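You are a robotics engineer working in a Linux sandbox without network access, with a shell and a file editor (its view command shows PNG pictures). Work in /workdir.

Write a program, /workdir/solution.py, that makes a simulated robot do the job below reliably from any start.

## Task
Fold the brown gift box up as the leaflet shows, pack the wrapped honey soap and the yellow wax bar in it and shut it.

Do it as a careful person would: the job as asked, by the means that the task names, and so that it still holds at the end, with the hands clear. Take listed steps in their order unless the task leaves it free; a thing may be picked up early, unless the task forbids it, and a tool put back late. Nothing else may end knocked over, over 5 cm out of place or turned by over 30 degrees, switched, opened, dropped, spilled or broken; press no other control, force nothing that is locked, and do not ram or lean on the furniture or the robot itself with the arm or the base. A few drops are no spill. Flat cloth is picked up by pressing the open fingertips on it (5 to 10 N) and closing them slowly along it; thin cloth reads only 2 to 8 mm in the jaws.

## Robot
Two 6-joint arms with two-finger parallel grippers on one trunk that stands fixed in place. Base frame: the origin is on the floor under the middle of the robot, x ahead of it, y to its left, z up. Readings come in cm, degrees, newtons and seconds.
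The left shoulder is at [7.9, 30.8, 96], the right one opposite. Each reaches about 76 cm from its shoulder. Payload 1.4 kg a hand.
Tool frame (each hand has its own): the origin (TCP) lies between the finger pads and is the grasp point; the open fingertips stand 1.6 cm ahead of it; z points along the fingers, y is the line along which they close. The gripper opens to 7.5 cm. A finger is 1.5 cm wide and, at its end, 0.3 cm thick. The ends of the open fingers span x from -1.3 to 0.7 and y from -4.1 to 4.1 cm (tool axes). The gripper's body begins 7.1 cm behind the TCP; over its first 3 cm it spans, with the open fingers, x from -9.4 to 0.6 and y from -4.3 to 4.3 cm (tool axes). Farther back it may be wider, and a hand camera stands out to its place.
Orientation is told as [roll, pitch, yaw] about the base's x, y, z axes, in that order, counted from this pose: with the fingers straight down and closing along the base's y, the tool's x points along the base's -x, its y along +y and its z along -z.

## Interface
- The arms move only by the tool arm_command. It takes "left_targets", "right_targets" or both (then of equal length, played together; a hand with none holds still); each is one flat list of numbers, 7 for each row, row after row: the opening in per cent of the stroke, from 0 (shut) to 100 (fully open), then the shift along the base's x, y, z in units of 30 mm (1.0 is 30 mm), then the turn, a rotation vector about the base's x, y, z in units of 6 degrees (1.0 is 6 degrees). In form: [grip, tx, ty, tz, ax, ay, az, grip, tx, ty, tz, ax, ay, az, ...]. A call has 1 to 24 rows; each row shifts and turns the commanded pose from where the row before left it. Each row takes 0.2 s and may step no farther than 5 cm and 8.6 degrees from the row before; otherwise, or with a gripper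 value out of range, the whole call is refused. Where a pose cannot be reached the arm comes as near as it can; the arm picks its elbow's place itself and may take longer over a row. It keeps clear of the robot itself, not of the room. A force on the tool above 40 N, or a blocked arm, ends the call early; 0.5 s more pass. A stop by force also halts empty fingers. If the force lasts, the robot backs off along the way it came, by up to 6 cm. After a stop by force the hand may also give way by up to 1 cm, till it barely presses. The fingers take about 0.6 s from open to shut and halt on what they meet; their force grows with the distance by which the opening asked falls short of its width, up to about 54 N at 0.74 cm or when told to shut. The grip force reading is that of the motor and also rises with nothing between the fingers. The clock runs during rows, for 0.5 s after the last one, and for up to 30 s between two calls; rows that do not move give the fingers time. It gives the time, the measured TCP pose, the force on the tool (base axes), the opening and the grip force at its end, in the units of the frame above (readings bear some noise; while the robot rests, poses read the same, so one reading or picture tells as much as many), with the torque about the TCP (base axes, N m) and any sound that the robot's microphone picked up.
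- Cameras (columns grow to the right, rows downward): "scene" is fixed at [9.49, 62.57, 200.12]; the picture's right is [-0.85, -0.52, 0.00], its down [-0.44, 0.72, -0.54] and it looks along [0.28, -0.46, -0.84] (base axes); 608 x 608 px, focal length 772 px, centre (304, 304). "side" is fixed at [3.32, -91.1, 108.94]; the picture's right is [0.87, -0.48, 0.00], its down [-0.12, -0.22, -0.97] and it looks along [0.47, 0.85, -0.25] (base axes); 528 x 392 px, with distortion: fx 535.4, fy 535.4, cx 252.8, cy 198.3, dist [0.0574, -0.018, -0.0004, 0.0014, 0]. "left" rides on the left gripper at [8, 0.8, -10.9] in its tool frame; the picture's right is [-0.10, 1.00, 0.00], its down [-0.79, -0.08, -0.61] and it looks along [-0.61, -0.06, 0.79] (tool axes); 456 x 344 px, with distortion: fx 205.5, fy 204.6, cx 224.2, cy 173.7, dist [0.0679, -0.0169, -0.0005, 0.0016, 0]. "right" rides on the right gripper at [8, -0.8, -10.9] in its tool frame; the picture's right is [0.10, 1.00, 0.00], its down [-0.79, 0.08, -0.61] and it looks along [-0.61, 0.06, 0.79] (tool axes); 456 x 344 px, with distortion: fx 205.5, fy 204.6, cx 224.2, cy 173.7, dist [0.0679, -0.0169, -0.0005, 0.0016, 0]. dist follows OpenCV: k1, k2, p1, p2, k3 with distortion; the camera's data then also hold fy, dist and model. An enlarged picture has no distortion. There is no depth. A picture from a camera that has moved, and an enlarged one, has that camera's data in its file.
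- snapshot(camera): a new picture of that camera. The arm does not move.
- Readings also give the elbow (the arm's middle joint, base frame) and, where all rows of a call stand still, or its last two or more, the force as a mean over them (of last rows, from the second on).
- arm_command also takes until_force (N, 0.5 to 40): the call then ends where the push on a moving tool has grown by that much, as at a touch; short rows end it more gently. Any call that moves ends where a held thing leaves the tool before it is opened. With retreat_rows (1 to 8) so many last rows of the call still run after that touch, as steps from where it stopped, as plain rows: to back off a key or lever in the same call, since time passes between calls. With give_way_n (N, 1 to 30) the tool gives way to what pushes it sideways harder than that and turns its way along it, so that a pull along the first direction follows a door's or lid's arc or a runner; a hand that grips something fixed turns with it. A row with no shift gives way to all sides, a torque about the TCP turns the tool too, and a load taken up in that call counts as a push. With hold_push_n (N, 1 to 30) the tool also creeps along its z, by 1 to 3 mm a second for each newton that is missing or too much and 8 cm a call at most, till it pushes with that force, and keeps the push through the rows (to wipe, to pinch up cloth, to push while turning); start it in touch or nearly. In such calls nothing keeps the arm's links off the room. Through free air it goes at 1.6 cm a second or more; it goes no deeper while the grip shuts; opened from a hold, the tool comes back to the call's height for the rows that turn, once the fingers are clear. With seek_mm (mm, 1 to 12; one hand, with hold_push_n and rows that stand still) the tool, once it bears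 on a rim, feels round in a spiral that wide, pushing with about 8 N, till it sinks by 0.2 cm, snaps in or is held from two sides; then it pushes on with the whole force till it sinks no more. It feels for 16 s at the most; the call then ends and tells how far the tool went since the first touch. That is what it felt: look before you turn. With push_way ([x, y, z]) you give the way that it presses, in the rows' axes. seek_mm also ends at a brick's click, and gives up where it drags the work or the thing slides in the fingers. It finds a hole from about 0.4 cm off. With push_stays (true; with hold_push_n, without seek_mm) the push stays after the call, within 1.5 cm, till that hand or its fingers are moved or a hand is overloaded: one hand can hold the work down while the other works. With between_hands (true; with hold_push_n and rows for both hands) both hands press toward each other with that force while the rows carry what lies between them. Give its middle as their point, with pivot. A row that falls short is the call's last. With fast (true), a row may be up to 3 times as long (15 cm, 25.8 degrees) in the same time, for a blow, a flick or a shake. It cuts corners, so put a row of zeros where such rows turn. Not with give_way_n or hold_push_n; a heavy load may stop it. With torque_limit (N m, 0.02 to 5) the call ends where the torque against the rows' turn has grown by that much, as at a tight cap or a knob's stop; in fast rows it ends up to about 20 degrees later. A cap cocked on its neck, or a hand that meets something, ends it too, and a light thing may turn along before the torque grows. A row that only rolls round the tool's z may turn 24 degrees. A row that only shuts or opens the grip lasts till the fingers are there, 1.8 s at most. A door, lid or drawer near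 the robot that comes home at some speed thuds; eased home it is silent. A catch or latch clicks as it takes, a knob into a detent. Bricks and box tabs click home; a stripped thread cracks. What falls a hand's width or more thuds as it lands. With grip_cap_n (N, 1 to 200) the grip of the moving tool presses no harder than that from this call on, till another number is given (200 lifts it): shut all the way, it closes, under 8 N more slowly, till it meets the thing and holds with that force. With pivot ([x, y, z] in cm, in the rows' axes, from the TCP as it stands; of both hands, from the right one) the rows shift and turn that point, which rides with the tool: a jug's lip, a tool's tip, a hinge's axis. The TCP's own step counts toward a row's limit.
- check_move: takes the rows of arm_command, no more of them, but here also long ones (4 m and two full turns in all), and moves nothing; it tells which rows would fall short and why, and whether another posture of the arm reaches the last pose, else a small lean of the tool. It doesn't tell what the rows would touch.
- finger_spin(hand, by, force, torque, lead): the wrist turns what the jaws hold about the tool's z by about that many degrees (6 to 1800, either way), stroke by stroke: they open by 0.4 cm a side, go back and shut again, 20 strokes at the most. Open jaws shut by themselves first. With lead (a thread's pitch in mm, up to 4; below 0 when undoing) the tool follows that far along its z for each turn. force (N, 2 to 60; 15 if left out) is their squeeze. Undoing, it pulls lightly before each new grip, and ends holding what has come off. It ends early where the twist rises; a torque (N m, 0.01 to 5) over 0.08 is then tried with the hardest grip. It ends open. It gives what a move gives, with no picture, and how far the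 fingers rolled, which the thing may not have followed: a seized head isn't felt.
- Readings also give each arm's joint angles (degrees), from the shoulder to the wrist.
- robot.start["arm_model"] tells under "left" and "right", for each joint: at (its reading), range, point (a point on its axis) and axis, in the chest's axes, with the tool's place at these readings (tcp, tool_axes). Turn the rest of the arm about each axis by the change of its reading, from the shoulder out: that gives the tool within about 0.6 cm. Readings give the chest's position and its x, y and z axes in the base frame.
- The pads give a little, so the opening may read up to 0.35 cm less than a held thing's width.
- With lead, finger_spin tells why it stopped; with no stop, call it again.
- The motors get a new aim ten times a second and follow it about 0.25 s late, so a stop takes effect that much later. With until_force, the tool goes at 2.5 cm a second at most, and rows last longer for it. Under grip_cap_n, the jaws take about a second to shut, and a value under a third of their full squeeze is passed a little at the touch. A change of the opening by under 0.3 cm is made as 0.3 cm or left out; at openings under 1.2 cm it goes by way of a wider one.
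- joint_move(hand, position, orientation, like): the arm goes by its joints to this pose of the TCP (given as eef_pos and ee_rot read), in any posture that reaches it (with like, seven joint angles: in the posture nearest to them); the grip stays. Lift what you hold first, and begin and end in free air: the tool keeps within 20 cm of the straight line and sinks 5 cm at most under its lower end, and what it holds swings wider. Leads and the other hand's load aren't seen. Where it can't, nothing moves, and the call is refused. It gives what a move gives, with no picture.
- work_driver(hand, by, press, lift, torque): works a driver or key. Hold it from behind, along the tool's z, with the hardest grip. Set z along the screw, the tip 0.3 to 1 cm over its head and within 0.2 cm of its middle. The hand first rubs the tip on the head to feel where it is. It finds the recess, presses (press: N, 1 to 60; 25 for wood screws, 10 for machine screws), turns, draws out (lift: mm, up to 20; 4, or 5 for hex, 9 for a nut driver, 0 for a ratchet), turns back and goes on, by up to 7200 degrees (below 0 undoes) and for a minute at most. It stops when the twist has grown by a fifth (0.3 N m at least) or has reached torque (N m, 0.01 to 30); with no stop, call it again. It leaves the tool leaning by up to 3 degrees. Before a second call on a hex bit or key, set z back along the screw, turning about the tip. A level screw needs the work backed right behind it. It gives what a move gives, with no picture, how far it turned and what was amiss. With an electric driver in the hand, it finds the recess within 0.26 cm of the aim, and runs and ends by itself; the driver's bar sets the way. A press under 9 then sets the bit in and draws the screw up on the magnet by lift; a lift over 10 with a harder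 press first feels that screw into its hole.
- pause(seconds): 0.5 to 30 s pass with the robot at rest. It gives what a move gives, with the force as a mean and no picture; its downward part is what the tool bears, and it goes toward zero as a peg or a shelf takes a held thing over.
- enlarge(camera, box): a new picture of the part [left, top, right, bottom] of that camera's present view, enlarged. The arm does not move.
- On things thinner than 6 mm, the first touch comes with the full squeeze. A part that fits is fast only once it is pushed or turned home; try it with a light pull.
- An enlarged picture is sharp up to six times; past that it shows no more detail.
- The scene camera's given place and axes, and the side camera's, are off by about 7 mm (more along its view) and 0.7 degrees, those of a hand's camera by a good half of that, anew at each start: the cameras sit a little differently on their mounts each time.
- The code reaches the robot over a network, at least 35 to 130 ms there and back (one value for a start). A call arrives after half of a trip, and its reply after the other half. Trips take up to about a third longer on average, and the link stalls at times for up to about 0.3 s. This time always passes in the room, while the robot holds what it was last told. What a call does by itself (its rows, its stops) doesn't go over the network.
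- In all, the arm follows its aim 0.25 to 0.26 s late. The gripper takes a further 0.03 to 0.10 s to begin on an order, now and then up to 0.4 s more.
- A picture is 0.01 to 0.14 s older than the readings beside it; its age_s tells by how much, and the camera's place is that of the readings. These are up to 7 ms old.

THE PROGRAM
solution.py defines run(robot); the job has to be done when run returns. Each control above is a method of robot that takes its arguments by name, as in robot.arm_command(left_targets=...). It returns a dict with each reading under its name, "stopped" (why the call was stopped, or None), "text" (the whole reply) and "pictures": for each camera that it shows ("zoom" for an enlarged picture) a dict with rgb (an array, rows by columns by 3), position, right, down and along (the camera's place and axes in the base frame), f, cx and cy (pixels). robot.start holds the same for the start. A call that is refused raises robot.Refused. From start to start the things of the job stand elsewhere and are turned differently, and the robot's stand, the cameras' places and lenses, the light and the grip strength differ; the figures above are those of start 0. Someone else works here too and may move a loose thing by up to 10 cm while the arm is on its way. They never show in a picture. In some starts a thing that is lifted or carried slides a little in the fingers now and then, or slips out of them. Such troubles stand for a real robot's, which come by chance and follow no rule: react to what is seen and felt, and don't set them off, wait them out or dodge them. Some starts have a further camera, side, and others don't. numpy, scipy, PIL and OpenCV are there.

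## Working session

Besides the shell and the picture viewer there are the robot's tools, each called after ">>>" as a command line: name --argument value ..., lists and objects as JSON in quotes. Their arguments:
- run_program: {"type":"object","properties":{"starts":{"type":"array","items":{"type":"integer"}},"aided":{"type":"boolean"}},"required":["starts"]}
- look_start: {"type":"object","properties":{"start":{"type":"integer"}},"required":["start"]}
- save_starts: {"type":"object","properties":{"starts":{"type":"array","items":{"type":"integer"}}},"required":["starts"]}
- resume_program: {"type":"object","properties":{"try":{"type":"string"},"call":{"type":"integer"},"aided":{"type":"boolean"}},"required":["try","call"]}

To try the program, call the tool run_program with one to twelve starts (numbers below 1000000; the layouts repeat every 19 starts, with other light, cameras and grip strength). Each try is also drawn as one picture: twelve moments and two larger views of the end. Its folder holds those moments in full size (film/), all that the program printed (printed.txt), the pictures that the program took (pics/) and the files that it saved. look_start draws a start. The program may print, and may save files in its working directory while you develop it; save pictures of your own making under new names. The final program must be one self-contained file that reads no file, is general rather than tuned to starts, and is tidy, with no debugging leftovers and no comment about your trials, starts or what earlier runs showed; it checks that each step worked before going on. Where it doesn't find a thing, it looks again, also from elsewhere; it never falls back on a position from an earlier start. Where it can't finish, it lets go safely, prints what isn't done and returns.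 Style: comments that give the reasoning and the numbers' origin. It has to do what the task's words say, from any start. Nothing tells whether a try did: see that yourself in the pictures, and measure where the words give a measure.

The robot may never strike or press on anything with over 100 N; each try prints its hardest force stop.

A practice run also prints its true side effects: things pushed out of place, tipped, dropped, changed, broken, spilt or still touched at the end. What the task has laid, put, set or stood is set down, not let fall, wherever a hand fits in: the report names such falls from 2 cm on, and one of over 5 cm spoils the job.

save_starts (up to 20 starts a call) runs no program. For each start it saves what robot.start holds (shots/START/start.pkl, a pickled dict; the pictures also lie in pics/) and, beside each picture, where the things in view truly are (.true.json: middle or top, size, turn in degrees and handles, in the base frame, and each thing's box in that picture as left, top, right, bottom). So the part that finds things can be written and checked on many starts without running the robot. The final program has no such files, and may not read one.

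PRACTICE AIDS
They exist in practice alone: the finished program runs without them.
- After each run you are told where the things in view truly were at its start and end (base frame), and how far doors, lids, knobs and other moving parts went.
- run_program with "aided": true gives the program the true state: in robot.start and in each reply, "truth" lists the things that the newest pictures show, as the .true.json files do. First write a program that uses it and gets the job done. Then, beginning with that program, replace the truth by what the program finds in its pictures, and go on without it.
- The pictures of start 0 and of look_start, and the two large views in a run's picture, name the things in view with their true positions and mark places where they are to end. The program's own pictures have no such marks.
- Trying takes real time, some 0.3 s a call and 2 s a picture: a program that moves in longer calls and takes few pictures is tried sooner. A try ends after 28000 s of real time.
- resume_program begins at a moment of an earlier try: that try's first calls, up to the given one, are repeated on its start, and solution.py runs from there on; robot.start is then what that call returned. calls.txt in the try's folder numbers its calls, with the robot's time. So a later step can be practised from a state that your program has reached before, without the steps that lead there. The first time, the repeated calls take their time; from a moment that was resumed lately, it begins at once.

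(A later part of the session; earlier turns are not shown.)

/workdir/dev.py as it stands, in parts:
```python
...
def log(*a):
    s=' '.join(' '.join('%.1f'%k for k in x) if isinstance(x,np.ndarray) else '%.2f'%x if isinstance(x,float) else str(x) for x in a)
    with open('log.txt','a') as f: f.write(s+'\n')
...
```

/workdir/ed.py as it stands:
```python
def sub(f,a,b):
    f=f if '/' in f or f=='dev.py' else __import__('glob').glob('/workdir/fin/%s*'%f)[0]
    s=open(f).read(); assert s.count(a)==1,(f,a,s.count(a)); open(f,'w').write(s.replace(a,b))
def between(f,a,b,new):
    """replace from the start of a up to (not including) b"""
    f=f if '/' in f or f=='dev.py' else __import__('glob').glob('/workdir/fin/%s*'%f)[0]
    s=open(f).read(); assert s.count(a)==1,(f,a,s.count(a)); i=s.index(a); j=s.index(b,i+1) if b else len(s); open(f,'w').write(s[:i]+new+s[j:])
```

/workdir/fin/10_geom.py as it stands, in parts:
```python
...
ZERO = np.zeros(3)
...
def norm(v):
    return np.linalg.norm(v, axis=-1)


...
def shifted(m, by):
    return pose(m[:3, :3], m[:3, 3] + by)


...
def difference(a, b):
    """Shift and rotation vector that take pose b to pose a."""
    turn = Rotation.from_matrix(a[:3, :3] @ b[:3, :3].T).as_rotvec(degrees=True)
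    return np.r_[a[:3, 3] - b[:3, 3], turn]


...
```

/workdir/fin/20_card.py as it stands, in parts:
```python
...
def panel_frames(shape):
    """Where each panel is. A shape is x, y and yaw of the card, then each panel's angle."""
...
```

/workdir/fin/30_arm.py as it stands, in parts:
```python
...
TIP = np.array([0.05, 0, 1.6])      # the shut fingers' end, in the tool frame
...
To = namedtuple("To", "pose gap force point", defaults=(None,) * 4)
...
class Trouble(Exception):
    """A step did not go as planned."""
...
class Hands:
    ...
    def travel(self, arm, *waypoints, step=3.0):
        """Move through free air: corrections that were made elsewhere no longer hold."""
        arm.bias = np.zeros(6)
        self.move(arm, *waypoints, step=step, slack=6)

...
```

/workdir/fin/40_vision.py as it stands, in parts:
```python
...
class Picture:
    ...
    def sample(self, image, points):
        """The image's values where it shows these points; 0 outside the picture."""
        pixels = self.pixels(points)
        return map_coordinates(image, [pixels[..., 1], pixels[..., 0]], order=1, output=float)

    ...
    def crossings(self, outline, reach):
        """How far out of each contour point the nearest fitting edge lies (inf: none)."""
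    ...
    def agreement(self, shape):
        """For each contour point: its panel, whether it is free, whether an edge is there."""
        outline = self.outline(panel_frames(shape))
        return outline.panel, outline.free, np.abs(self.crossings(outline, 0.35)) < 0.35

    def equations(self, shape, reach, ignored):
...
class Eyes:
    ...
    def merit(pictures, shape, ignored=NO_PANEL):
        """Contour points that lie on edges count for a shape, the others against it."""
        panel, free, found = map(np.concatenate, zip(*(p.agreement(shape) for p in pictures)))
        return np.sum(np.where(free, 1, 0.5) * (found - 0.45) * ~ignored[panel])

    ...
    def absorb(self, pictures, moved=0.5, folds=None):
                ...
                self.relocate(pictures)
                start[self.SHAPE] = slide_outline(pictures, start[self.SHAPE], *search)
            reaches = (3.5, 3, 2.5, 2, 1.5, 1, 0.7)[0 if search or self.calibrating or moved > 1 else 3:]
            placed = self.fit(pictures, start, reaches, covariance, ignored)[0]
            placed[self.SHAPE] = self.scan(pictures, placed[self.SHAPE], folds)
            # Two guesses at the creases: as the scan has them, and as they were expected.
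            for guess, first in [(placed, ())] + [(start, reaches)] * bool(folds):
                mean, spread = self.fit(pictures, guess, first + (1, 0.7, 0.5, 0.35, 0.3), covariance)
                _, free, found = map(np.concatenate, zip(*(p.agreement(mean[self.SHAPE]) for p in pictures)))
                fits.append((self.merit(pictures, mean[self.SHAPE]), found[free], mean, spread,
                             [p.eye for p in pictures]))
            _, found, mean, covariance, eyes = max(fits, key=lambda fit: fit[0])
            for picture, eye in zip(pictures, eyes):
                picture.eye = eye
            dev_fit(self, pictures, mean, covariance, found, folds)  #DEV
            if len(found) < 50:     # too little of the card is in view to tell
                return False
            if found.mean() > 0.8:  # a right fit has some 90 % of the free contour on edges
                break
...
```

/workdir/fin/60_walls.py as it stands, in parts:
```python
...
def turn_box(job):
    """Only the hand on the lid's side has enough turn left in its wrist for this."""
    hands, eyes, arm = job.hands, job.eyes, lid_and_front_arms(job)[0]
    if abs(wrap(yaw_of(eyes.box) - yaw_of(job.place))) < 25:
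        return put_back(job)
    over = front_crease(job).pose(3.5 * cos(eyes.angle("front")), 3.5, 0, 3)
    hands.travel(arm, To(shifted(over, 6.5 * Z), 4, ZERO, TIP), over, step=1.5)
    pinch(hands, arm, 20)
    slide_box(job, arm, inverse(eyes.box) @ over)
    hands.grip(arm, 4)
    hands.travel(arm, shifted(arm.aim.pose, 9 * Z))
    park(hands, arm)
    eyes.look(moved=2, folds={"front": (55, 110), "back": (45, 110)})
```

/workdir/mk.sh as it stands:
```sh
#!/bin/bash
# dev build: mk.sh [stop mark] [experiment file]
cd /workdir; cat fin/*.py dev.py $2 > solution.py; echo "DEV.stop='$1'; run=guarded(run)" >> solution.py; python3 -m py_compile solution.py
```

View /workdir/pics/sheet.png

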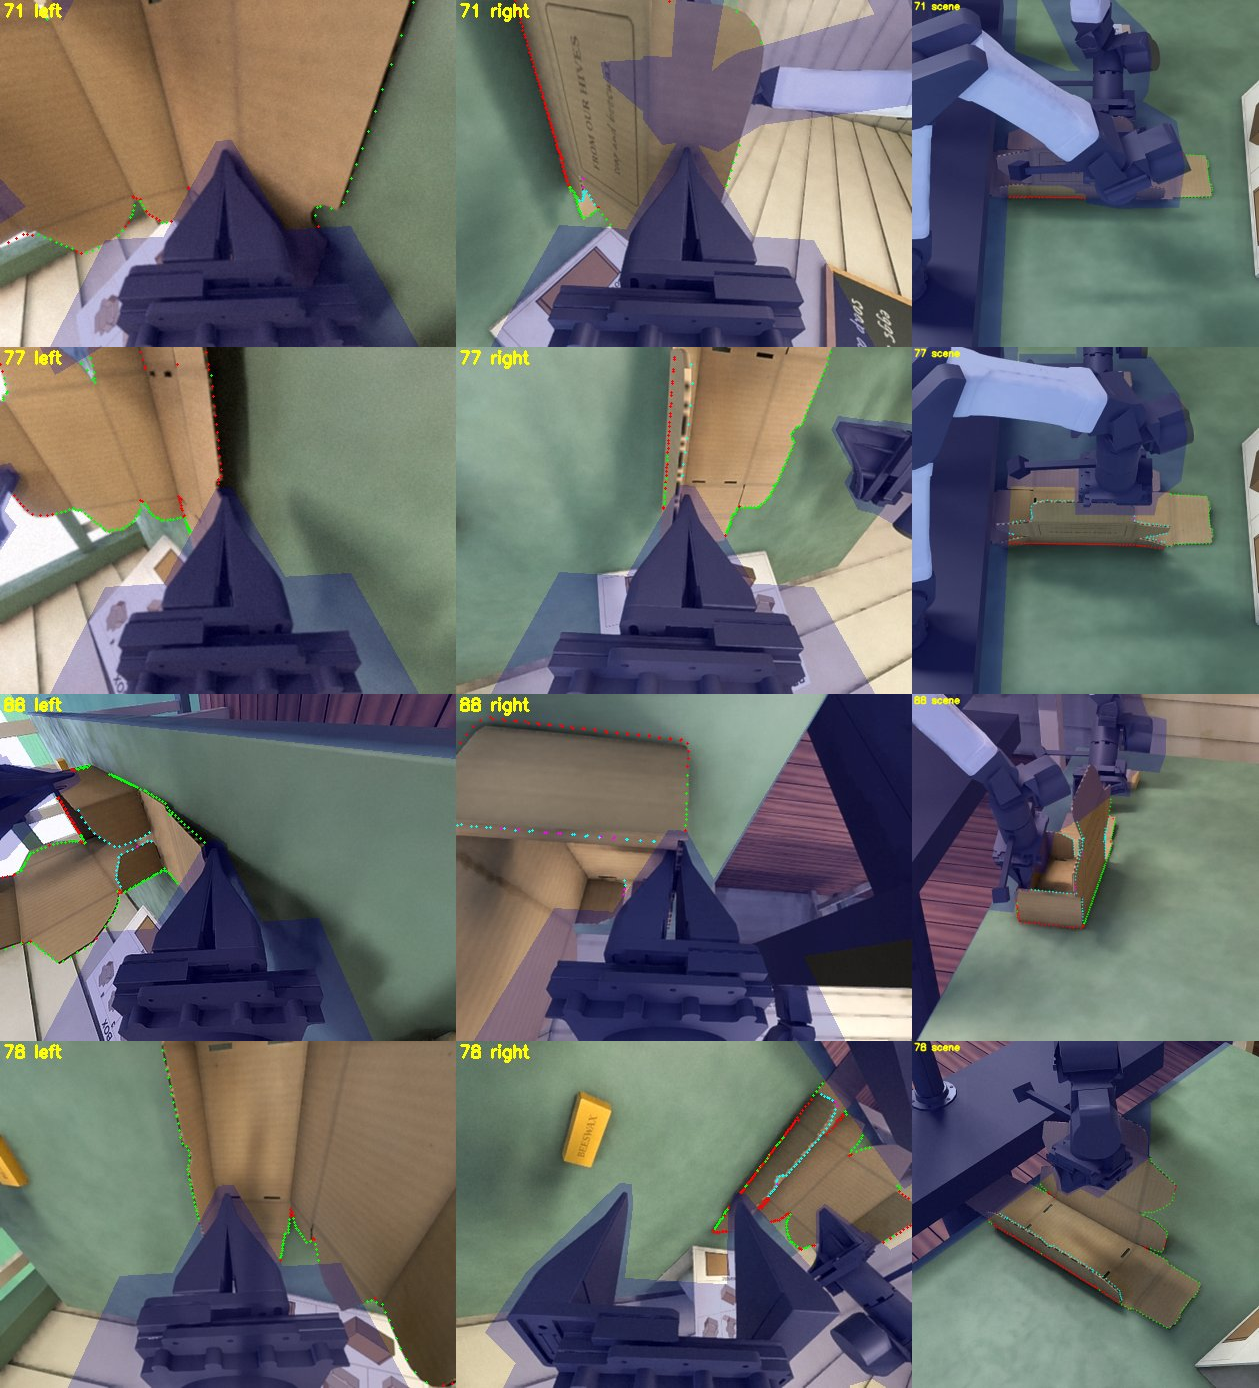

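```bash
cd /workdir; python3 - <<'E'
from ed import *
sub('40','''        """For each contour point: its panel, whether it is free, whether an edge is there."""
        outline = self.outline(panel_frames(shape))
        return outline.panel, outline.free, np.abs(self.crossings(outline, 0.35)) < 0.35
''','''        """For each contour point: its panel, whether it is free, whether an edge is there, and
        whether it is lit. Under half the cloth's brightness, card and its shadow look alike."""
        outline = self.outline(panel_frames(shape))
        return (outline.panel, outline.free, np.abs(self.crossings(outline, 0.35)) < 0.35,
                self.sample(self.light, outline.point) > np.log(68))
''')
sub('40','''        panel, free, found = map(np.concatenate, zip(*(p.agreement(shape) for p in pictures)))''',
'''        panel, free, found, _ = map(np.concatenate, zip(*(p.agreement(shape) for p in pictures)))''')
sub('40','''                _, free, found = map(np.concatenate, zip(*(p.agreement(mean[self.SHAPE]) for p in pictures)))
                fits.append((self.merit(pictures, mean[self.SHAPE]), found[free], mean, spread,
                             [p.eye for p in pictures]))''',
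'''                shape = mean[self.SHAPE]
                _, free, found, lit = map(np.concatenate, zip(*(p.agreement(shape) for p in pictures)))
                fits.append((self.merit(pictures, shape), found[free & (found | lit)], mean, spread,
                             [p.eye for p in pictures]))''')
sub('60','''    hands.travel(arm, To(shifted(over, 6.5 * Z), 4, ZERO, TIP), over, step=1.5)
''','''    if norm(difference(over, arm.aim.pose)[:2]) > 15:       # from the side, the way leads over the lid
        hands.travel(arm, shifted(arm.aim.pose, 8 * Z), To(shifted(over, 23 * Z), 4))
    hands.travel(arm, To(shifted(over, 6.5 * Z), 4, ZERO, TIP), over, step=1.5)
''')
E
cat > exp/tb.py <<'E'
_tb=turn_box
def turn_box(job,_done=[]):
    if not _done:
        _done.append(1); raise Trouble('test: withdraw first')
    return _tb(job)
E
./mk.sh B exp/tb.py; grep MARK runs/100_start335/log.txt; grep MARK runs/089_start303/log.txt | head -4
```

```text
MARK A call 153 t 186.90 cpu 19
MARK back call 208 t 324.70 cpu 25
MARK front call 255 t 424.60 cpu 40
MARK A call 166 t 184.40 cpu 11
MARK back call 222 t 317.40 cpu 19
MARK front call 254 t 394.20 cpu 26
MARK B call 267 t 419.00 cpu 27
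```

>>> resume_program --try "100_start335" --call 208 --aided true

```text
start 335: the program ran to its end; ended at 441 s after 61 calls; force stops 0; side effects: none; picture: runs/101_start335/film.png
truly, at the start (base frame, cm): brown gift box middle [36.1, 12.3, 74.1], turned 79.0 degrees; wrapped honey soap middle [51.8, 46.3, 75.0], turned 100.0 degrees; brown gift box inside top [35.7, 12.4, 74.3], turned 79.0 degrees; yellow wax bar middle [45.2, -20.5, 74.8], turned 93.0 degrees; brown gift box left wall top middle [33.0, -3.3, 74.1], turned to 0.0 degrees (shut 90.0, open 0.0); brown gift box left inner wall middle [32.3, -6.7, 74.1], turned to 0.0 degrees (shut 90.0, open 0.0); brown gift box left back ear middle [25.6, 2.8, 74.1], turned to 0.0 degrees (shut 90.0, open 0.0); brown gift box left outer wall middle [33.7, 0.1, 74.1], turned to -0.0 degrees (shut 90.0, open 0.0); brown gift box left lid wing middle [17.4, 5.3, 74.1], turned to 0.0 degrees (shut 90.0, open 0.0); brown gift box left front ear middle [42.1, -0.5, 74.1], turned to -0.0 degrees (shut 90.0, open 0.0); brown gift box back wall middle [27.7, 14.0, 74.1], turned to -0.0 degrees (shut 90.0, open 0.0); brown gift box lid middle [19.5, 15.6, 74.1], turned to -0.0 degrees (shut 90.0, open 0.0); brown gift box front wall middle [44.5, 10.7, 74.1], turned to 0.0 degrees (shut 90.0, open 0.0); brown gift box tuck flap middle [11.6, 17.2, 74.1], turned to -0.0 degrees (shut 90.0, open 0.0); brown gift box right back ear middle [30.1, 25.1, 74.1], turned to 0.0 degrees (shut 90.0, open 0.0); brown gift box right lid wing middle [21.5, 26.0, 74.1], turned to 0.0 degrees (shut 90.0, open 0.0)
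truly, at the end (base frame, cm): brown gift box middle [37.1, -0.1, 74.1], turned -90.0 degrees; wrapped honey soap middle [51.8, 46.3, 75.0], turned 100.0 degrees; brown gift box inside top [37.5, -0.1, 74.3], turned -90.0 degrees; yellow wax bar middle [40.2, -38.8, 74.8], turned -180.0 degrees; brown gift box left inner wall middle [37.0, 19.3, 74.2], turned to -0.0 degrees (shut 90.0, open 0.0); brown gift box right inner wall middle [37.2, -19.5, 74.2], turned to 0.1 degrees (shut 90.0, open 0.0); brown gift box left wall top middle [37.0, 15.9, 74.2], turned to 0.2 degrees (shut 90.0, open 0.0); brown gift box right wall top middle [37.2, -16.0, 74.2], turned to -0.1 degrees (shut 90.0, open 0.0); brown gift box left lid wing middle [45.6, 10.5, 85.3], turned to 0.3 degrees (shut 90.0, open 0.0); brown gift box right lid wing middle [45.7, -10.5, 85.3], turned to 0.2 degrees (shut 90.0, open 0.0); brown gift box left front ear middle [31.2, 11.3, 77.1], turned to -1.0 degrees (shut 90.0, open 0.0); brown gift box right front ear middle [31.3, -11.5, 77.1], turned to -1.0 degrees (shut 90.0, open 0.0); brown gift box left outer wall middle [37.1, 12.4, 74.2], turned to 0.3 degrees (shut 90.0, open 0.0); brown gift box right outer wall middle [37.2, -12.6, 74.2], turned to 0.2 degrees (shut 90.0, open 0.0); brown gift box left back ear middle [43.7, 11.3, 76.9], turned to -11.6 degrees (shut 90.0, open 0.0); brown gift box right back ear middle [43.8, -11.4, 76.9], turned to -11.6 degrees (shut 90.0, open 0.0)
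truly, parts that move: brown gift box left wall top turns from 90 (shut) to 0 (open) degrees: 0 at the start, 0 to 0.5 on the way, 0.2 at the end; brown gift box left inner wall turns from 90 (shut) to 0 (open) degrees: 0 at the start, 0 to 0 on the way, -0 at the end; brown gift box left back ear turns from 90 (shut) to 0 (open) degrees: 0 at the start, -27.9 to 0.1 on the way, -11.6 at the end; brown gift box left outer wall turns from 90 (shut) to 0 (open) degrees: -0 at the start, -0 to 0.4 on the way, 0.3 at the end; brown gift box left lid wing turns from 90 (shut) to 0 (open) degrees: 0 at the start, 0 to 0.3 on the way, 0.3 at the end; brown gift box left front ear turns from 90 (shut) to 0 (open) degrees: -0 at the start, -6.2 to 0.1 on the way, -1 at the end; brown gift box back wall turns from 90 (shut) to 0 (open) degrees: -0 at the start, -0.1 to 146.7 on the way, 74.2 at the end; brown gift box lid turns from 90 (shut) to 0 (open) degrees: -0 at the start, -2.1 to 12.4 on the way, -0.2 at the end
Trying to turn the box: test: withdraw first.
```

```bash
cd /workdir; tail -12 runs/101_start335/log.txt | cut -c1-170
```

```text
fit78 c240 lrs q0.73/350 box 33.4 -0.2 7 (err 0.1 -0.0 0) front=81[82] back=71[71]
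fit79 c240 lrs q0.73/350 box 33.4 -0.2 7 (err 0.1 -0.0 0) front=81[82] back=71[71]
fit80 c240 lrs q0.73/350 box 33.4 -0.2 7 (err 0.1 -0.0 0) front=81[82] back=71[71]
MARK front call 240 t 397.10 cpu 5
STEP turn the box 0
MISHAP 240 test: withdraw first
PEEK mishap 243 33.3 -0.2 7.0 0.0 front=82 back=71 tuck=19 Rbaea=-12 Lbaea=-12
fit81 c253 lrs q0.87/408 box 33.6 -0.2 7 (err 0.3 -0.0 -0) front=77[82] back=72[72]
STEP turn the box 1
fit82 c269 lrs q0.90/766 box 37.5 -0.1 -90 (err 0.4 -0.0 0) front=81 back=73
MARK B call 269 t 440.50 cpu 8
END calls 269 cpu 8
```

>>> resume_program --try "089_start303" --call 222 --aided true

```text
start 303: the program ran to its end; ended at 434 s after 61 calls; force stops 0; side effects: none; picture: runs/102_start303/film.png
truly, at the start (base frame, cm): brown gift box middle [31.5, 3.9, 74.1], turned -142.0 degrees; wrapped honey soap middle [26.1, 34.9, 75.0], turned -174.0 degrees; brown gift box inside top [31.7, 3.6, 74.3], turned -142.0 degrees; yellow wax bar middle [26.7, -25.9, 74.8], turned 35.0 degrees; brown gift box right back ear middle [27.6, -9.7, 74.1], turned to 0.0 degrees (shut 90.0, open 0.0); brown gift box left front ear middle [35.4, 17.5, 74.1], turned to -0.0 degrees (shut 90.0, open 0.0); brown gift box back wall middle [36.7, -2.9, 74.1], turned to -0.0 degrees (shut 90.0, open 0.0); brown gift box right lid wing middle [33.5, -16.0, 74.1], turned to 0.0 degrees (shut 90.0, open 0.0); brown gift box lid middle [41.8, -9.5, 74.1], turned to -0.0 degrees (shut 90.0, open 0.0); brown gift box right outer wall middle [21.6, -3.7, 74.1], turned to -0.0 degrees (shut 90.0, open 0.0); brown gift box front wall middle [26.3, 10.6, 74.1], turned to 0.0 degrees (shut 90.0, open 0.0); brown gift box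 right wall top middle [18.8, -5.9, 74.1], turned to 0.0 degrees (shut 90.0, open 0.0); brown gift box left outer wall middle [41.4, 11.5, 74.1], turned to -0.0 degrees (shut 90.0, open 0.0); brown gift box left wall top middle [44.1, 13.6, 74.1], turned to 0.0 degrees (shut 90.0, open 0.0); brown gift box left inner wall middle [46.9, 15.7, 74.1], turned to 0.0 degrees (shut 90.0, open 0.0); brown gift box right inner wall middle [16.1, -8.0, 74.1], turned to 0.0 degrees (shut 90.0, open 0.0)
truly, at the end (base frame, cm): brown gift box middle [37.1, 0.2, 74.1], turned -90.0 degrees; wrapped honey soap middle [39.7, 39.1, 75.0], turned -180.0 degrees; brown gift box inside top [37.5, 0.2, 74.3], turned -90.0 degrees; yellow wax bar middle [39.6, -39.1, 74.8], turned -1.0 degrees; brown gift box left inner wall middle [37.1, 19.6, 74.2], turned to -0.0 degrees (shut 90.0, open 0.0); brown gift box right inner wall middle [37.2, -19.2, 74.2], turned to 0.0 degrees (shut 90.0, open 0.0); brown gift box left wall top middle [37.1, 16.2, 74.2], turned to 0.1 degrees (shut 90.0, open 0.0); brown gift box right wall top middle [37.2, -15.8, 74.2], turned to -0.0 degrees (shut 90.0, open 0.0); brown gift box left lid wing middle [46.2, 10.7, 85.1], turned to 0.3 degrees (shut 90.0, open 0.0); brown gift box left front ear middle [31.3, 11.5, 77.1], turned to -1.0 degrees (shut 90.0, open 0.0); brown gift box right lid wing middle [46.2, -10.3, 85.1], turned to 0.1 degrees (shut 90.0, open 0.0); brown gift box right front ear middle [31.3, -11.2, 77.1], turned to -1.0 degrees (shut 90.0, open 0.0); brown gift box left outer wall middle [37.1, 12.7, 74.2], turned to 0.3 degrees (shut 90.0, open 0.0); brown gift box right outer wall middle [37.2, -12.3, 74.2], turned to 0.2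 degrees (shut 90.0, open 0.0); brown gift box left back ear middle [43.9, 11.5, 76.9], turned to -10.2 degrees (shut 90.0, open 0.0); brown gift box right back ear middle [43.9, -11.1, 76.9], turned to -10.2 degrees (shut 90.0, open 0.0)
truly, parts that move: brown gift box right back ear turns from 90 (shut) to 0 (open) degrees: 0 at the start, -23.2 to 0 on the way, -10.2 at the end; brown gift box left front ear turns from 90 (shut) to 0 (open) degrees: -0 at the start, -8.9 to 0.1 on the way, -1 at the end; brown gift box back wall turns from 90 (shut) to 0 (open) degrees: -0 at the start, -0.1 to 144.8 on the way, 71.5 at the end; brown gift box right lid wing turns from 90 (shut) to 0 (open) degrees: 0 at the start, 0 to 0.2 on the way, 0.1 at the end; brown gift box lid turns from 90 (shut) to 0 (open) degrees: -0 at the start, -0.1 to 12.3 on the way, 0 at the end; brown gift box right outer wall turns from 90 (shut) to 0 (open) degrees: -0 at the start, -0 to 0.3 on the way, 0.2 at the end; brown gift box front wall turns from 90 (shut) to 0 (open) degrees: 0 at the start, 0 to 139.2 on the way, 82.9 at the end; brown gift box right wall top turns from 90 (shut) to 0 (open) degrees: 0 at the start, 0 to 0 on the way, -0 at the end
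Trying to turn the box: test: withdraw first.
```

```bash
cd /workdir; ./mk.sh; rm -rf old/fin_103; cp -r fin old/fin_103; df -h /workdir | tail -1
```

```text
/dev/vda        252G  7.5G   74G  10% /
```

>>> run_program --starts '[338,339,340,341,342,343,344,345,346,347]' --aided true

```text
start 338: the program ran to its end; ended at 1101 s after 637 calls; force stops 0; side effects: none; picture: runs/103_start338/film.png
truly, at the start (base frame, cm): brown gift box middle [33.4, -0.6, 74.1], turned -14.0 degrees; wrapped honey soap middle [45.7, 46.3, 75.0], turned 114.0 degrees; brown gift box inside top [33.5, -0.2, 74.3], turned -14.0 degrees; yellow wax bar middle [31.9, -22.1, 74.8], turned -24.0 degrees; brown gift box front wall middle [31.4, -8.9, 74.1], turned to 0.0 degrees (shut 90.0, open 0.0); brown gift box right front ear middle [42.5, -11.4, 74.1], turned to -0.0 degrees (shut 90.0, open 0.0); brown gift box left front ear middle [20.3, -6.1, 74.1], turned to -0.0 degrees (shut 90.0, open 0.0); brown gift box right outer wall middle [45.5, -3.5, 74.1], turned to -0.0 degrees (shut 90.0, open 0.0); brown gift box left lid wing middle [27.1, 18.3, 74.1], turned to 0.0 degrees (shut 90.0, open 0.0); brown gift box left back ear middle [24.3, 10.2, 74.1], turned to 0.0 degrees (shut 90.0, open 0.0); brown gift box lid middle [37.3, 15.9, 74.1], turned to -0.0 degrees (shut 90.0, open 0.0); brown gift box left outer wall middle [21.2, 2.3, 74.1], turned to -0.0 degrees (shut 90.0, open 0.0); brown gift box back wall middle [35.4, 7.7, 74.1], turned to -0.0 degrees (shut 90.0, open 0.0); brown gift box right wall top middle [48.9, -4.3, 74.1], turned to 0.0 degrees (shut 90.0, open 0.0); brown gift box tuck flap middle [39.2, 23.7, 74.1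], turned to -0.0 degrees (shut 90.0, open 0.0); brown gift box left wall top middle [17.8, 3.1, 74.1], turned to -0.0 degrees (shut 90.0, open 0.0)
truly, at the end (base frame, cm): brown gift box middle [37.5, 0.8, 74.1], turned -89.0 degrees; wrapped honey soap middle [38.1, 3.7, 75.3], turned -179.0 degrees; brown gift box inside top [37.9, 0.8, 74.3], turned -89.0 degrees; yellow wax bar middle [38.2, -2.6, 75.1], turned 2.0 degrees; brown gift box left wall top middle [37.2, 9.8, 80.5], turned to 81.8 degrees (shut 90.0, open 0.0); brown gift box right wall top middle [37.7, -8.3, 80.5], turned to 83.4 degrees (shut 90.0, open 0.0); brown gift box left outer wall middle [37.2, 10.1, 77.3], turned to 89.6 degrees (shut 90.0, open 0.0); brown gift box left front ear middle [34.2, 9.7, 77.2], turned to 89.5 degrees (shut 90.0, open 0.0); brown gift box left inner wall middle [37.3, 9.4, 77.5], turned to 97.5 degrees (shut 90.0, open 0.0); brown gift box right outer wall middle [37.7, -8.6, 77.3], turned to 89.6 degrees (shut 90.0, open 0.0); brown gift box left back ear middle [40.2, 9.8, 77.1], turned to 89.5 degrees (shut 90.0, open 0.0); brown gift box right front ear middle [34.7, -8.3, 77.2], turned to 89.5 degrees (shut 90.0, open 0.0); brown gift box left lid wing middle [37.4, 8.5, 78.0], turned to 102.1 degrees (shut 90.0, open 0.0); brown gift box right inner wall middle [37.7, -7.9, 77.4], turned to 95.9 degrees (shut 90.0, open 0.0); brown gift box right back ear middle [40.7, -8.2, 77.1], turned to 89.5 degrees (shut 90.0, open 0.0); brown gift box right lid wing middle [37.8, -7.0, 77.9], turned to 101.7 degrees (shut 90.0, open 0.0)
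truly, parts that move: brown gift box front wall turns from 90 (shut) to 0 (open) degrees: 0 at the start, 0 to 139.1 on the way, 89.3 at the end; brown gift box right front ear turns from 90 (shut) to 0 (open) degrees: -0 at the start, -8.7 to 147.5 on the way, 89.5 at the end; brown gift box left front ear turns from 90 (shut) to 0 (open) degrees: -0 at the start, -8.7 to 148.5 on the way, 89.5 at the end; brown gift box right outer wall turns from 90 (shut) to 0 (open) degrees: -0 at the start, -0 to 90.4 on the way, 89.6 at the end; brown gift box left lid wing turns from 90 (shut) to 0 (open) degrees: 0 at the start, 0 to 171.2 on the way, 102.1 at the end; brown gift box left back ear turns from 90 (shut) to 0 (open) degrees: 0 at the start, -21.7 to 140.7 on the way, 89.5 at the end; brown gift box lid turns from 90 (shut) to 0 (open) degrees: -0 at the start, -5.7 to 91.4 on the way, 91.4 at the end; brown gift box left outer wall turns from 90 (shut) to 0 (open) degrees: -0 at the start, -0 to 90.4 on the way, 89.6 at the end
The box is folded, packed and shut.

start 339: the program ran to its end; ended at 1154 s after 670 calls; force stops 0; side effects: none; picture: runs/103_start339/film.png
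truly, at the start (base frame, cm): brown gift box middle [42.6, -4.9, 74.1], turned -51.0 degrees; wrapped honey soap middle [24.4, 34.5, 75.0], turned -150.0 degrees; brown gift box inside top [42.9, -4.6, 74.3], turned -51.0 degrees; yellow wax bar middle [35.3, -30.1, 74.8], turned 12.0 degrees; brown gift box left inner wall middle [30.4, 10.2, 74.1], turned to 0.0 degrees (shut 90.0, open 0.0); brown gift box left back ear middle [42.0, 9.2, 74.1], turned to 0.0 degrees (shut 90.0, open 0.0); brown gift box left wall top middle [32.6, 7.6, 74.1], turned to 0.0 degrees (shut 90.0, open 0.0); brown gift box left outer wall middle [34.8, 4.9, 74.1], turned to -0.0 degrees (shut 90.0, open 0.0); brown gift box left lid wing middle [49.2, 13.9, 74.1], turned to 0.0 degrees (shut 90.0, open 0.0); brown gift box left front ear middle [28.9, -1.3, 74.1], turned to -0.0 degrees (shut 90.0, open 0.0); brown gift box back wall middle [49.3, 0.5, 74.1], turned to -0.0 degrees (shut 90.0, open 0.0); brown gift box lid middle [55.8, 5.7, 74.1], turned to -0.0 degrees (shut 90.0, open 0.0); brown gift box tuck flap middle [62.1, 10.8, 74.1], turned to -0.0 degrees (shut 90.0, open 0.0); brown gift box front wall middle [36.0, -10.2, 74.1], turned to 0.0 degrees (shut 90.0, open 0.0); brown gift box right back ear middle [56.3, -8.5, 74.1], turned to 0.0 degrees (shut 90.0, open 0.0); brown gift box right lid wing middle [62.4, -2.5, 74.1], turned to 0.0 degrees (shut 90.0, open 0.0)
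truly, at the end (base frame, cm): brown gift box middle [38.6, 1.2, 74.1], turned -90.0 degrees; wrapped honey soap middle [39.4, 4.1, 75.3], turned 179.0 degrees; brown gift box inside top [39.0, 1.2, 74.3], turned -90.0 degrees; yellow wax bar middle [39.3, -2.2, 75.1], turned -2.0 degrees; brown gift box left wall top middle [38.6, 10.2, 80.5], turned to 80.6 degrees (shut 90.0, open 0.0); brown gift box left outer wall middle [38.6, 10.6, 77.3], turned to 89.6 degrees (shut 90.0, open 0.0); brown gift box left front ear middle [35.5, 10.3, 77.2], turned to 89.5 degrees (shut 90.0, open 0.0); brown gift box right wall top middle [38.5, -7.8, 80.5], turned to 82.2 degrees (shut 90.0, open 0.0); brown gift box left inner wall middle [38.6, 9.9, 77.5], turned to 98.6 degrees (shut 90.0, open 0.0); brown gift box left back ear middle [41.6, 10.2, 77.1], turned to 89.5 degrees (shut 90.0, open 0.0); brown gift box left lid wing middle [38.7, 8.9, 78.0], turned to 102.8 degrees (shut 90.0, open 0.0); brown gift box right outer wall middle [38.5, -8.1, 77.3], turned to 89.6 degrees (shut 90.0, open 0.0); brown gift box right front ear middle [35.4, -7.8, 77.2], turned to 89.5 degrees (shut 90.0, open 0.0); brown gift box right inner wall middle [38.5, -7.4, 77.4], turned to 97.1 degrees (shut 90.0, open 0.0); brown gift box right back ear middle [41.5, -7.8, 77.1], turned to 89.5 degrees (shut 90.0, open 0.0); brown gift box right lid wing middle [38.6, -6.4, 78.0], turned to 103.1 degrees (shut 90.0, open 0.0)
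truly, parts that move: brown gift box left inner wall turns from 90 (shut) to 0 (open) degrees: 0 at the start, 0 to 110 on the way, 98.6 at the end; brown gift box left back ear turns from 90 (shut) to 0 (open) degrees: 0 at the start, -20.3 to 141.1 on the way, 89.5 at the end; brown gift box left wall top turns from 90 (shut) to 0 (open) degrees: 0 at the start, -0.1 to 99.3 on the way, 80.6 at the end; brown gift box left outer wall turns from 90 (shut) to 0 (open) degrees: -0 at the start, -0 to 90.4 on the way, 89.6 at the end; brown gift box left lid wing turns from 90 (shut) to 0 (open) degrees: 0 at the start, 0 to 171.5 on the way, 102.8 at the end; brown gift box left front ear turns from 90 (shut) to 0 (open) degrees: -0 at the start, -9.3 to 145.2 on the way, 89.5 at the end; brown gift box back wall turns from 90 (shut) to 0 (open) degrees: -0 at the start, -0.1 to 143.7 on the way, 91.2 at the end; brown gift box lid turns from 90 (shut) to 0 (open) degrees: -0 at the start, -7.5 to 91.3 on the way, 91.3 at the end
The box is folded, packed and shut.

start 340: the program ran to its end; ended at 1078 s after 655 calls; force stops 0; side effects: none; picture: runs/103_start340/film.png
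truly, at the start (base frame, cm): brown gift box middle [42.2, -5.4, 74.1], turned -156.0 degrees; wrapped honey soap middle [45.5, 31.0, 75.0], turned 53.0 degrees; brown gift box inside top [42.4, -5.7, 74.3], turned -156.0 degrees; yellow wax bar middle [37.3, -38.2, 74.8], turned -165.0 degrees; brown gift box front wall middle [38.7, 2.4, 74.1], turned to 0.0 degrees (shut 90.0, open 0.0); brown gift box right front ear middle [28.4, -2.4, 74.1], turned to -0.0 degrees (shut 90.0, open 0.0); brown gift box left front ear middle [49.1, 7.0, 74.1], turned to -0.0 degrees (shut 90.0, open 0.0); brown gift box right outer wall middle [30.8, -10.5, 74.1], turned to -0.0 degrees (shut 90.0, open 0.0); brown gift box right wall top middle [27.7, -12.0, 74.1], turned to -0.0 degrees (shut 90.0, open 0.0); brown gift box left outer wall middle [53.6, -0.2, 74.1], turned to -0.0 degrees (shut 90.0, open 0.0); brown gift box right inner wall middle [24.5, -13.4, 74.1], turned to -0.0 degrees (shut 90.0, open 0.0); brown gift box left wall top middle [56.8, 1.2, 74.1], turned to 0.0 degrees (shut 90.0, open 0.0); brown gift box back wall middle [45.8, -13.2, 74.1], turned to -0.0 degrees (shut 90.0, open 0.0); brown gift box right back ear middle [35.3, -17.7, 74.1], turned to 0.0 degrees (shut 90.0, open 0.0); brown gift box left inner wall middle [59.9, 2.6, 74.1], turned to 0.0 degrees (shut 90.0, open 0.0); brown gift box left back ear middle [56.1, -8.3, 74.1], turned to 0.0 degrees (shut 90.0, open 0.0)
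truly, at the end (base frame, cm): brown gift box middle [37.1, 1.3, 74.1], turned -92.0 degrees; wrapped honey soap middle [38.1, 3.9, 75.3], turned -2.0 degrees; brown gift box inside top [37.5, 1.3, 74.3], turned -92.0 degrees; yellow wax bar middle [37.9, -2.1, 75.1], turned 178.0 degrees; brown gift box left wall top middle [37.4, 10.3, 80.5], turned to 81.7 degrees (shut 90.0, open 0.0); brown gift box left outer wall middle [37.4, 10.6, 77.3], turned to 89.6 degrees (shut 90.0, open 0.0); brown gift box left front ear middle [34.3, 10.4, 77.2], turned to 89.5 degrees (shut 90.0, open 0.0); brown gift box left inner wall middle [37.4, 9.9, 77.5], turned to 97.6 degrees (shut 90.0, open 0.0); brown gift box right wall top middle [36.8, -7.7, 80.5], turned to 82.2 degrees (shut 90.0, open 0.0); brown gift box left back ear middle [40.3, 10.2, 77.1], turned to 89.5 degrees (shut 90.0, open 0.0); brown gift box left lid wing middle [37.4, 9.0, 78.0], turned to 102.9 degrees (shut 90.0, open 0.0); brown gift box right outer wall middle [36.8, -8.1, 77.3], turned to 89.6 degrees (shut 90.0, open 0.0); brown gift box right front ear middle [33.7, -7.6, 77.2], turned to 89.5 degrees (shut 90.0, open 0.0); brown gift box right inner wall middle [36.8, -7.4, 77.4], turned to 97.1 degrees (shut 90.0, open 0.0); brown gift box right back ear middle [39.7, -7.8, 77.1], turned to 89.5 degrees (shut 90.0, open 0.0); brown gift box right lid wing middle [36.9, -6.4, 77.9], turned to 101.8 degrees (shut 90.0, open 0.0)
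truly, parts that move: brown gift box front wall turns from 90 (shut) to 0 (open) degrees: 0 at the start, 0 to 139.3 on the way, 89.2 at the end; brown gift box right front ear turns from 90 (shut) to 0 (open) degrees: -0 at the start, -9.1 to 150.8 on the way, 89.5 at the end; brown gift box left front ear turns from 90 (shut) to 0 (open) degrees: -0 at the start, -9.1 to 147.2 on the way, 89.5 at the end; brown gift box right outer wall turns from 90 (shut) to 0 (open) degrees: -0 at the start, -0.6 to 90.4 on the way, 89.6 at the end; brown gift box right wall top turns from 90 (shut) to 0 (open) degrees: -0 at the start, -0.1 to 99.1 on the way, 82.2 at the end; brown gift box left outer wall turns from 90 (shut) to 0 (open) degrees: -0 at the start, -0 to 90.4 on the way, 89.6 at the end; brown gift box right inner wall turns from 90 (shut) to 0 (open) degrees: -0 at the start, -0.1 to 110.7 on the way, 97.1 at the end; brown gift box left wall top turns from 90 (shut) to 0 (open) degrees: 0 at the start, 0 to 98.6 on the way, 81.7 at the end
The box is folded, packed and shut.

start 341: the program ran to its end; ended at 1142 s after 686 calls; force stops 1, the hardest at 40 N; side effects: none; picture: runs/103_start341/film.png
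truly, at the start (base frame, cm): brown gift box middle [31.5, 3.9, 74.1], turned -142.0 degrees; wrapped honey soap middle [26.1, 34.9, 75.0], turned -174.0 degrees; brown gift box inside top [31.7, 3.6, 74.3], turned -142.0 degrees; yellow wax bar middle [26.7, -25.9, 74.8], turned 35.0 degrees; brown gift box right back ear middle [27.6, -9.7, 74.1], turned to 0.0 degrees (shut 90.0, open 0.0); brown gift box right outer wall middle [21.6, -3.7, 74.1], turned to -0.0 degrees (shut 90.0, open 0.0); brown gift box front wall middle [26.3, 10.6, 74.1], turned to 0.0 degrees (shut 90.0, open 0.0); brown gift box left front ear middle [35.4, 17.5, 74.1], turned to -0.0 degrees (shut 90.0, open 0.0); brown gift box right wall top middle [18.8, -5.9, 74.1], turned to 0.0 degrees (shut 90.0, open 0.0); brown gift box right inner wall middle [16.1, -8.0, 74.1], turned to 0.0 degrees (shut 90.0, open 0.0); brown gift box back wall middle [36.7, -2.9, 74.1], turned to -0.0 degrees (shut 90.0, open 0.0); brown gift box right lid wing middle [33.5, -16.0, 74.1], turned to 0.0 degrees (shut 90.0, open 0.0); brown gift box left outer wall middle [41.4, 11.5, 74.1], turned to -0.0 degrees (shut 90.0, open 0.0); brown gift box right front ear middle [17.3, 3.6, 74.1], turned to -0.0 degrees (shut 90.0, open 0.0); brown gift box left wall top middle [44.1, 13.6, 74.1], turned to 0.0 degrees (shut 90.0, open 0.0); brown gift box lid middle [41.8, -9.5, 74.1], turned to -0.0 degrees (shut 90.0, open 0.0)
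truly, at the end (base frame, cm): brown gift box middle [37.6, 0.2, 74.1], turned -91.0 degrees; wrapped honey soap middle [38.3, 3.1, 75.3], turned 179.0 degrees; brown gift box inside top [38.0, 0.2, 74.3], turned -91.0 degrees; yellow wax bar middle [38.5, -3.1, 75.1], turned -1.0 degrees; brown gift box left wall top middle [37.7, 9.2, 80.5], turned to 83.7 degrees (shut 90.0, open 0.0); brown gift box right wall top middle [37.4, -8.8, 80.5], turned to 83.4 degrees (shut 90.0, open 0.0); brown gift box left outer wall middle [37.8, 9.6, 77.3], turned to 89.6 degrees (shut 90.0, open 0.0); brown gift box left front ear middle [34.7, 9.3, 77.2], turned to 89.5 degrees (shut 90.0, open 0.0); brown gift box left inner wall middle [37.7, 8.9, 77.4], turned to 95.6 degrees (shut 90.0, open 0.0); brown gift box left back ear middle [40.7, 9.2, 77.1], turned to 89.5 degrees (shut 90.0, open 0.0); brown gift box left lid wing middle [37.8, 7.9, 78.0], turned to 102.3 degrees (shut 90.0, open 0.0); brown gift box right outer wall middle [37.4, -9.1, 77.3], turned to 89.6 degrees (shut 90.0, open 0.0); brown gift box right front ear middle [34.4, -8.7, 77.2], turned to 89.5 degrees (shut 90.0, open 0.0); brown gift box right inner wall middle [37.4, -8.4, 77.4], turned to 95.9 degrees (shut 90.0, open 0.0); brown gift box right back ear middle [40.4, -8.8, 77.1], turned to 89.5 degrees (shut 90.0, open 0.0); brown gift box right lid wing middle [37.6, -7.5, 77.9], turned to 101.6 degrees (shut 90.0, open 0.0)
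truly, parts that move: brown gift box right back ear turns from 90 (shut) to 0 (open) degrees: 0 at the start, -21.5 to 142.5 on the way, 89.5 at the end; brown gift box right outer wall turns from 90 (shut) to 0 (open) degrees: -0 at the start, -0.1 to 90.4 on the way, 89.6 at the end; brown gift box front wall turns from 90 (shut) to 0 (open) degrees: 0 at the start, 0 to 139.3 on the way, 89.2 at the end; brown gift box left front ear turns from 90 (shut) to 0 (open) degrees: -0 at the start, -9 to 148.7 on the way, 89.5 at the end; brown gift box right wall top turns from 90 (shut) to 0 (open) degrees: 0 at the start, 0 to 99.2 on the way, 83.4 at the end; brown gift box right inner wall turns from 90 (shut) to 0 (open) degrees: 0 at the start, 0 to 111.5 on the way, 95.9 at the end; brown gift box back wall turns from 90 (shut) to 0 (open) degrees: -0 at the start, -0 to 144.1 on the way, 91.2 at the end; brown gift box right lid wing turns from 90 (shut) to 0 (open) degrees: 0 at the start, 0 to 169.7 on the way, 101.6 at the end
Trying to lock the left side: the move was stopped: stopped in row 1 (right hand): the force on the tool passed its limit at 40 N (the readings are from after the stop); the commanded pose is now the measured one.
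The box is folded, packed and shut.

start 342: the program ran to its end; ended at 1129 s after 657 calls; force stops 0; side effects: none; picture: runs/103_start342/film.png
truly, at the start (base frame, cm): brown gift box middle [43.5, -10.7, 74.1], turned -52.0 degrees; wrapped honey soap middle [69.2, 17.1, 75.0], turned -170.0 degrees; brown gift box inside top [43.8, -10.4, 74.3], turned -52.0 degrees; yellow wax bar middle [55.1, -43.3, 74.8], turned -160.0 degrees
truly, at the end (base frame, cm): brown gift box middle [37.9, 0.9, 74.1], turned -90.0 degrees; wrapped honey soap middle [38.9, 3.6, 75.3], turned 179.0 degrees; brown gift box inside top [38.3, 0.9, 74.3], turned -90.0 degrees; yellow wax bar middle [38.8, -2.6, 75.1], turned -179.0 degrees; brown gift box left wall top middle [37.8, 9.9, 80.5], turned to 81.1 degrees (shut 90.0, open 0.0); brown gift box right wall top middle [37.9, -8.1, 80.5], turned to 81.9 degrees (shut 90.0, open 0.0); brown gift box left outer wall middle [37.8, 10.2, 77.3], turned to 89.6 degrees (shut 90.0, open 0.0); brown gift box left front ear middle [34.7, 9.9, 77.2], turned to 89.5 degrees (shut 90.0, open 0.0); brown gift box left inner wall middle [37.8, 9.5, 77.5], turned to 98.2 degrees (shut 90.0, open 0.0); brown gift box left back ear middle [40.8, 9.9, 77.1], turned to 89.5 degrees (shut 90.0, open 0.0); brown gift box right outer wall middle [37.9, -8.5, 77.3], turned to 89.6 degrees (shut 90.0, open 0.0); brown gift box right front ear middle [34.8, -8.2, 77.2], turned to 89.5 degrees (shut 90.0, open 0.0); brown gift box left lid wing middle [37.9, 8.6, 77.9], turned to 101.7 degrees (shut 90.0, open 0.0); brown gift box right inner wall middle [37.9, -7.8, 77.4], turned to 97.4 degrees (shut 90.0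, open 0.0); brown gift box right back ear middle [40.9, -8.1, 77.1], turned to 89.5 degrees (shut 90.0, open 0.0); brown gift box right lid wing middle [38.0, -6.8, 78.0], turned to 103.0 degrees (shut 90.0, open 0.0)
truly, parts that move: brown gift box left inner wall turns from 90 (shut) to 0 (open) degrees: 0 at the start, 0 to 107.4 on the way, 98.2 at the end; brown gift box left lid wing turns from 90 (shut) to 0 (open) degrees: 0 at the start, 0 to 169.6 on the way, 101.7 at the end; brown gift box left back ear turns from 90 (shut) to 0 (open) degrees: 0 at the start, -22.3 to 142.6 on the way, 89.5 at the end; brown gift box left wall top turns from 90 (shut) to 0 (open) degrees: 0 at the start, -0.1 to 99 on the way, 81.1 at the end; brown gift box left outer wall turns from 90 (shut) to 0 (open) degrees: -0 at the start, -0.6 to 90.4 on the way, 89.6 at the end; brown gift box right front ear turns from 90 (shut) to 0 (open) degrees: -0 at the start, -7.9 to 145.9 on the way, 89.5 at the end; brown gift box front wall turns from 90 (shut) to 0 (open) degrees: 0 at the start, 0 to 138.7 on the way, 89.3 at the end; brown gift box right wall top turns from 90 (shut) to 0 (open) degrees: 0 at the start, 0 to 99 on the way, 81.9 at the end
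The box is folded, packed and shut.

start 343: the program ran to its end; ended at 1129 s after 688 calls; force stops 0; side effects: none; picture: runs/103_start343/film.png
truly, at the start (base frame, cm): brown gift box middle [35.6, -8.9, 74.1], turned -98.0 degrees; wrapped honey soap middle [48.4, 18.2, 75.0], turned 131.0 degrees; brown gift box inside top [36.0, -9.0, 74.3], turned -98.0 degrees; yellow wax bar middle [48.1, -35.0, 74.8], turned -161.0 degrees; brown gift box right wall top middle [33.4, -24.8, 74.1], turned to 0.0 degrees (shut 90.0, open 0.0); brown gift box right outer wall middle [33.9, -21.3, 74.1], turned to -0.0 degrees (shut 90.0, open 0.0); brown gift box right inner wall middle [33.0, -28.2, 74.1], turned to 0.0 degrees (shut 90.0, open 0.0); brown gift box right front ear middle [25.7, -19.1, 74.1], turned to -0.0 degrees (shut 90.0, open 0.0); brown gift box right back ear middle [42.4, -21.3, 74.1], turned to 0.0 degrees (shut 90.0, open 0.0); brown gift box front wall middle [27.1, -7.8, 74.1], turned to 0.0 degrees (shut 90.0, open 0.0); brown gift box back wall middle [44.1, -10.1, 74.1], turned to -0.0 degrees (shut 90.0, open 0.0); brown gift box right lid wing middle [51.0, -21.6, 74.1], turned to 0.0 degrees (shut 90.0, open 0.0); brown gift box lid middle [52.4, -11.2, 74.1], turned to -0.0 degrees (shut 90.0, open 0.0); brown gift box left front ear middle [28.8, 3.5, 74.1], turned to -0.0 degrees (shut 90.0, open 0.0); brown gift box left outer wall middle [37.3, 3.5, 74.1], turned to -0.0 degrees (shut 90.0, open 0.0); brown gift box left back ear middle [45.4, 1.2, 74.1], turned to 0.0 degrees (shut 90.0, open 0.0)
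truly, at the end (base frame, cm): brown gift box middle [37.8, 0.4, 74.1], turned -89.0 degrees; wrapped honey soap middle [38.7, 3.3, 75.3], turned -178.0 degrees; brown gift box inside top [38.2, 0.4, 74.3], turned -89.0 degrees; yellow wax bar middle [38.6, -3.2, 75.1], turned -180.0 degrees; brown gift box left wall top middle [37.6, 9.4, 80.5], turned to 81.4 degrees (shut 90.0, open 0.0); brown gift box right wall top middle [38.0, -8.6, 80.5], turned to 83.0 degrees (shut 90.0, open 0.0); brown gift box left outer wall middle [37.6, 9.7, 77.3], turned to 89.6 degrees (shut 90.0, open 0.0); brown gift box left front ear middle [34.6, 9.3, 77.2], turned to 89.5 degrees (shut 90.0, open 0.0); brown gift box left inner wall middle [37.6, 9.0, 77.5], turned to 97.8 degrees (shut 90.0, open 0.0); brown gift box right outer wall middle [38.0, -9.0, 77.3], turned to 89.6 degrees (shut 90.0, open 0.0); brown gift box left back ear middle [40.6, 9.4, 77.1], turned to 89.5 degrees (shut 90.0, open 0.0); brown gift box right front ear middle [34.9, -8.7, 77.2], turned to 89.5 degrees (shut 90.0, open 0.0); brown gift box left lid wing middle [37.8, 8.1, 78.0], turned to 102.1 degrees (shut 90.0, open 0.0); brown gift box right inner wall middle [38.0, -8.3, 77.4], turned to 96.3 degrees (shut 90.0, open 0.0); brown gift box right back ear middle [40.9, -8.6, 77.1], turned to 89.5 degrees (shut 90.0, open 0.0); brown gift box right lid wing middle [38.1, -7.3, 78.0], turned to 103.0 degrees (shut 90.0, open 0.0)
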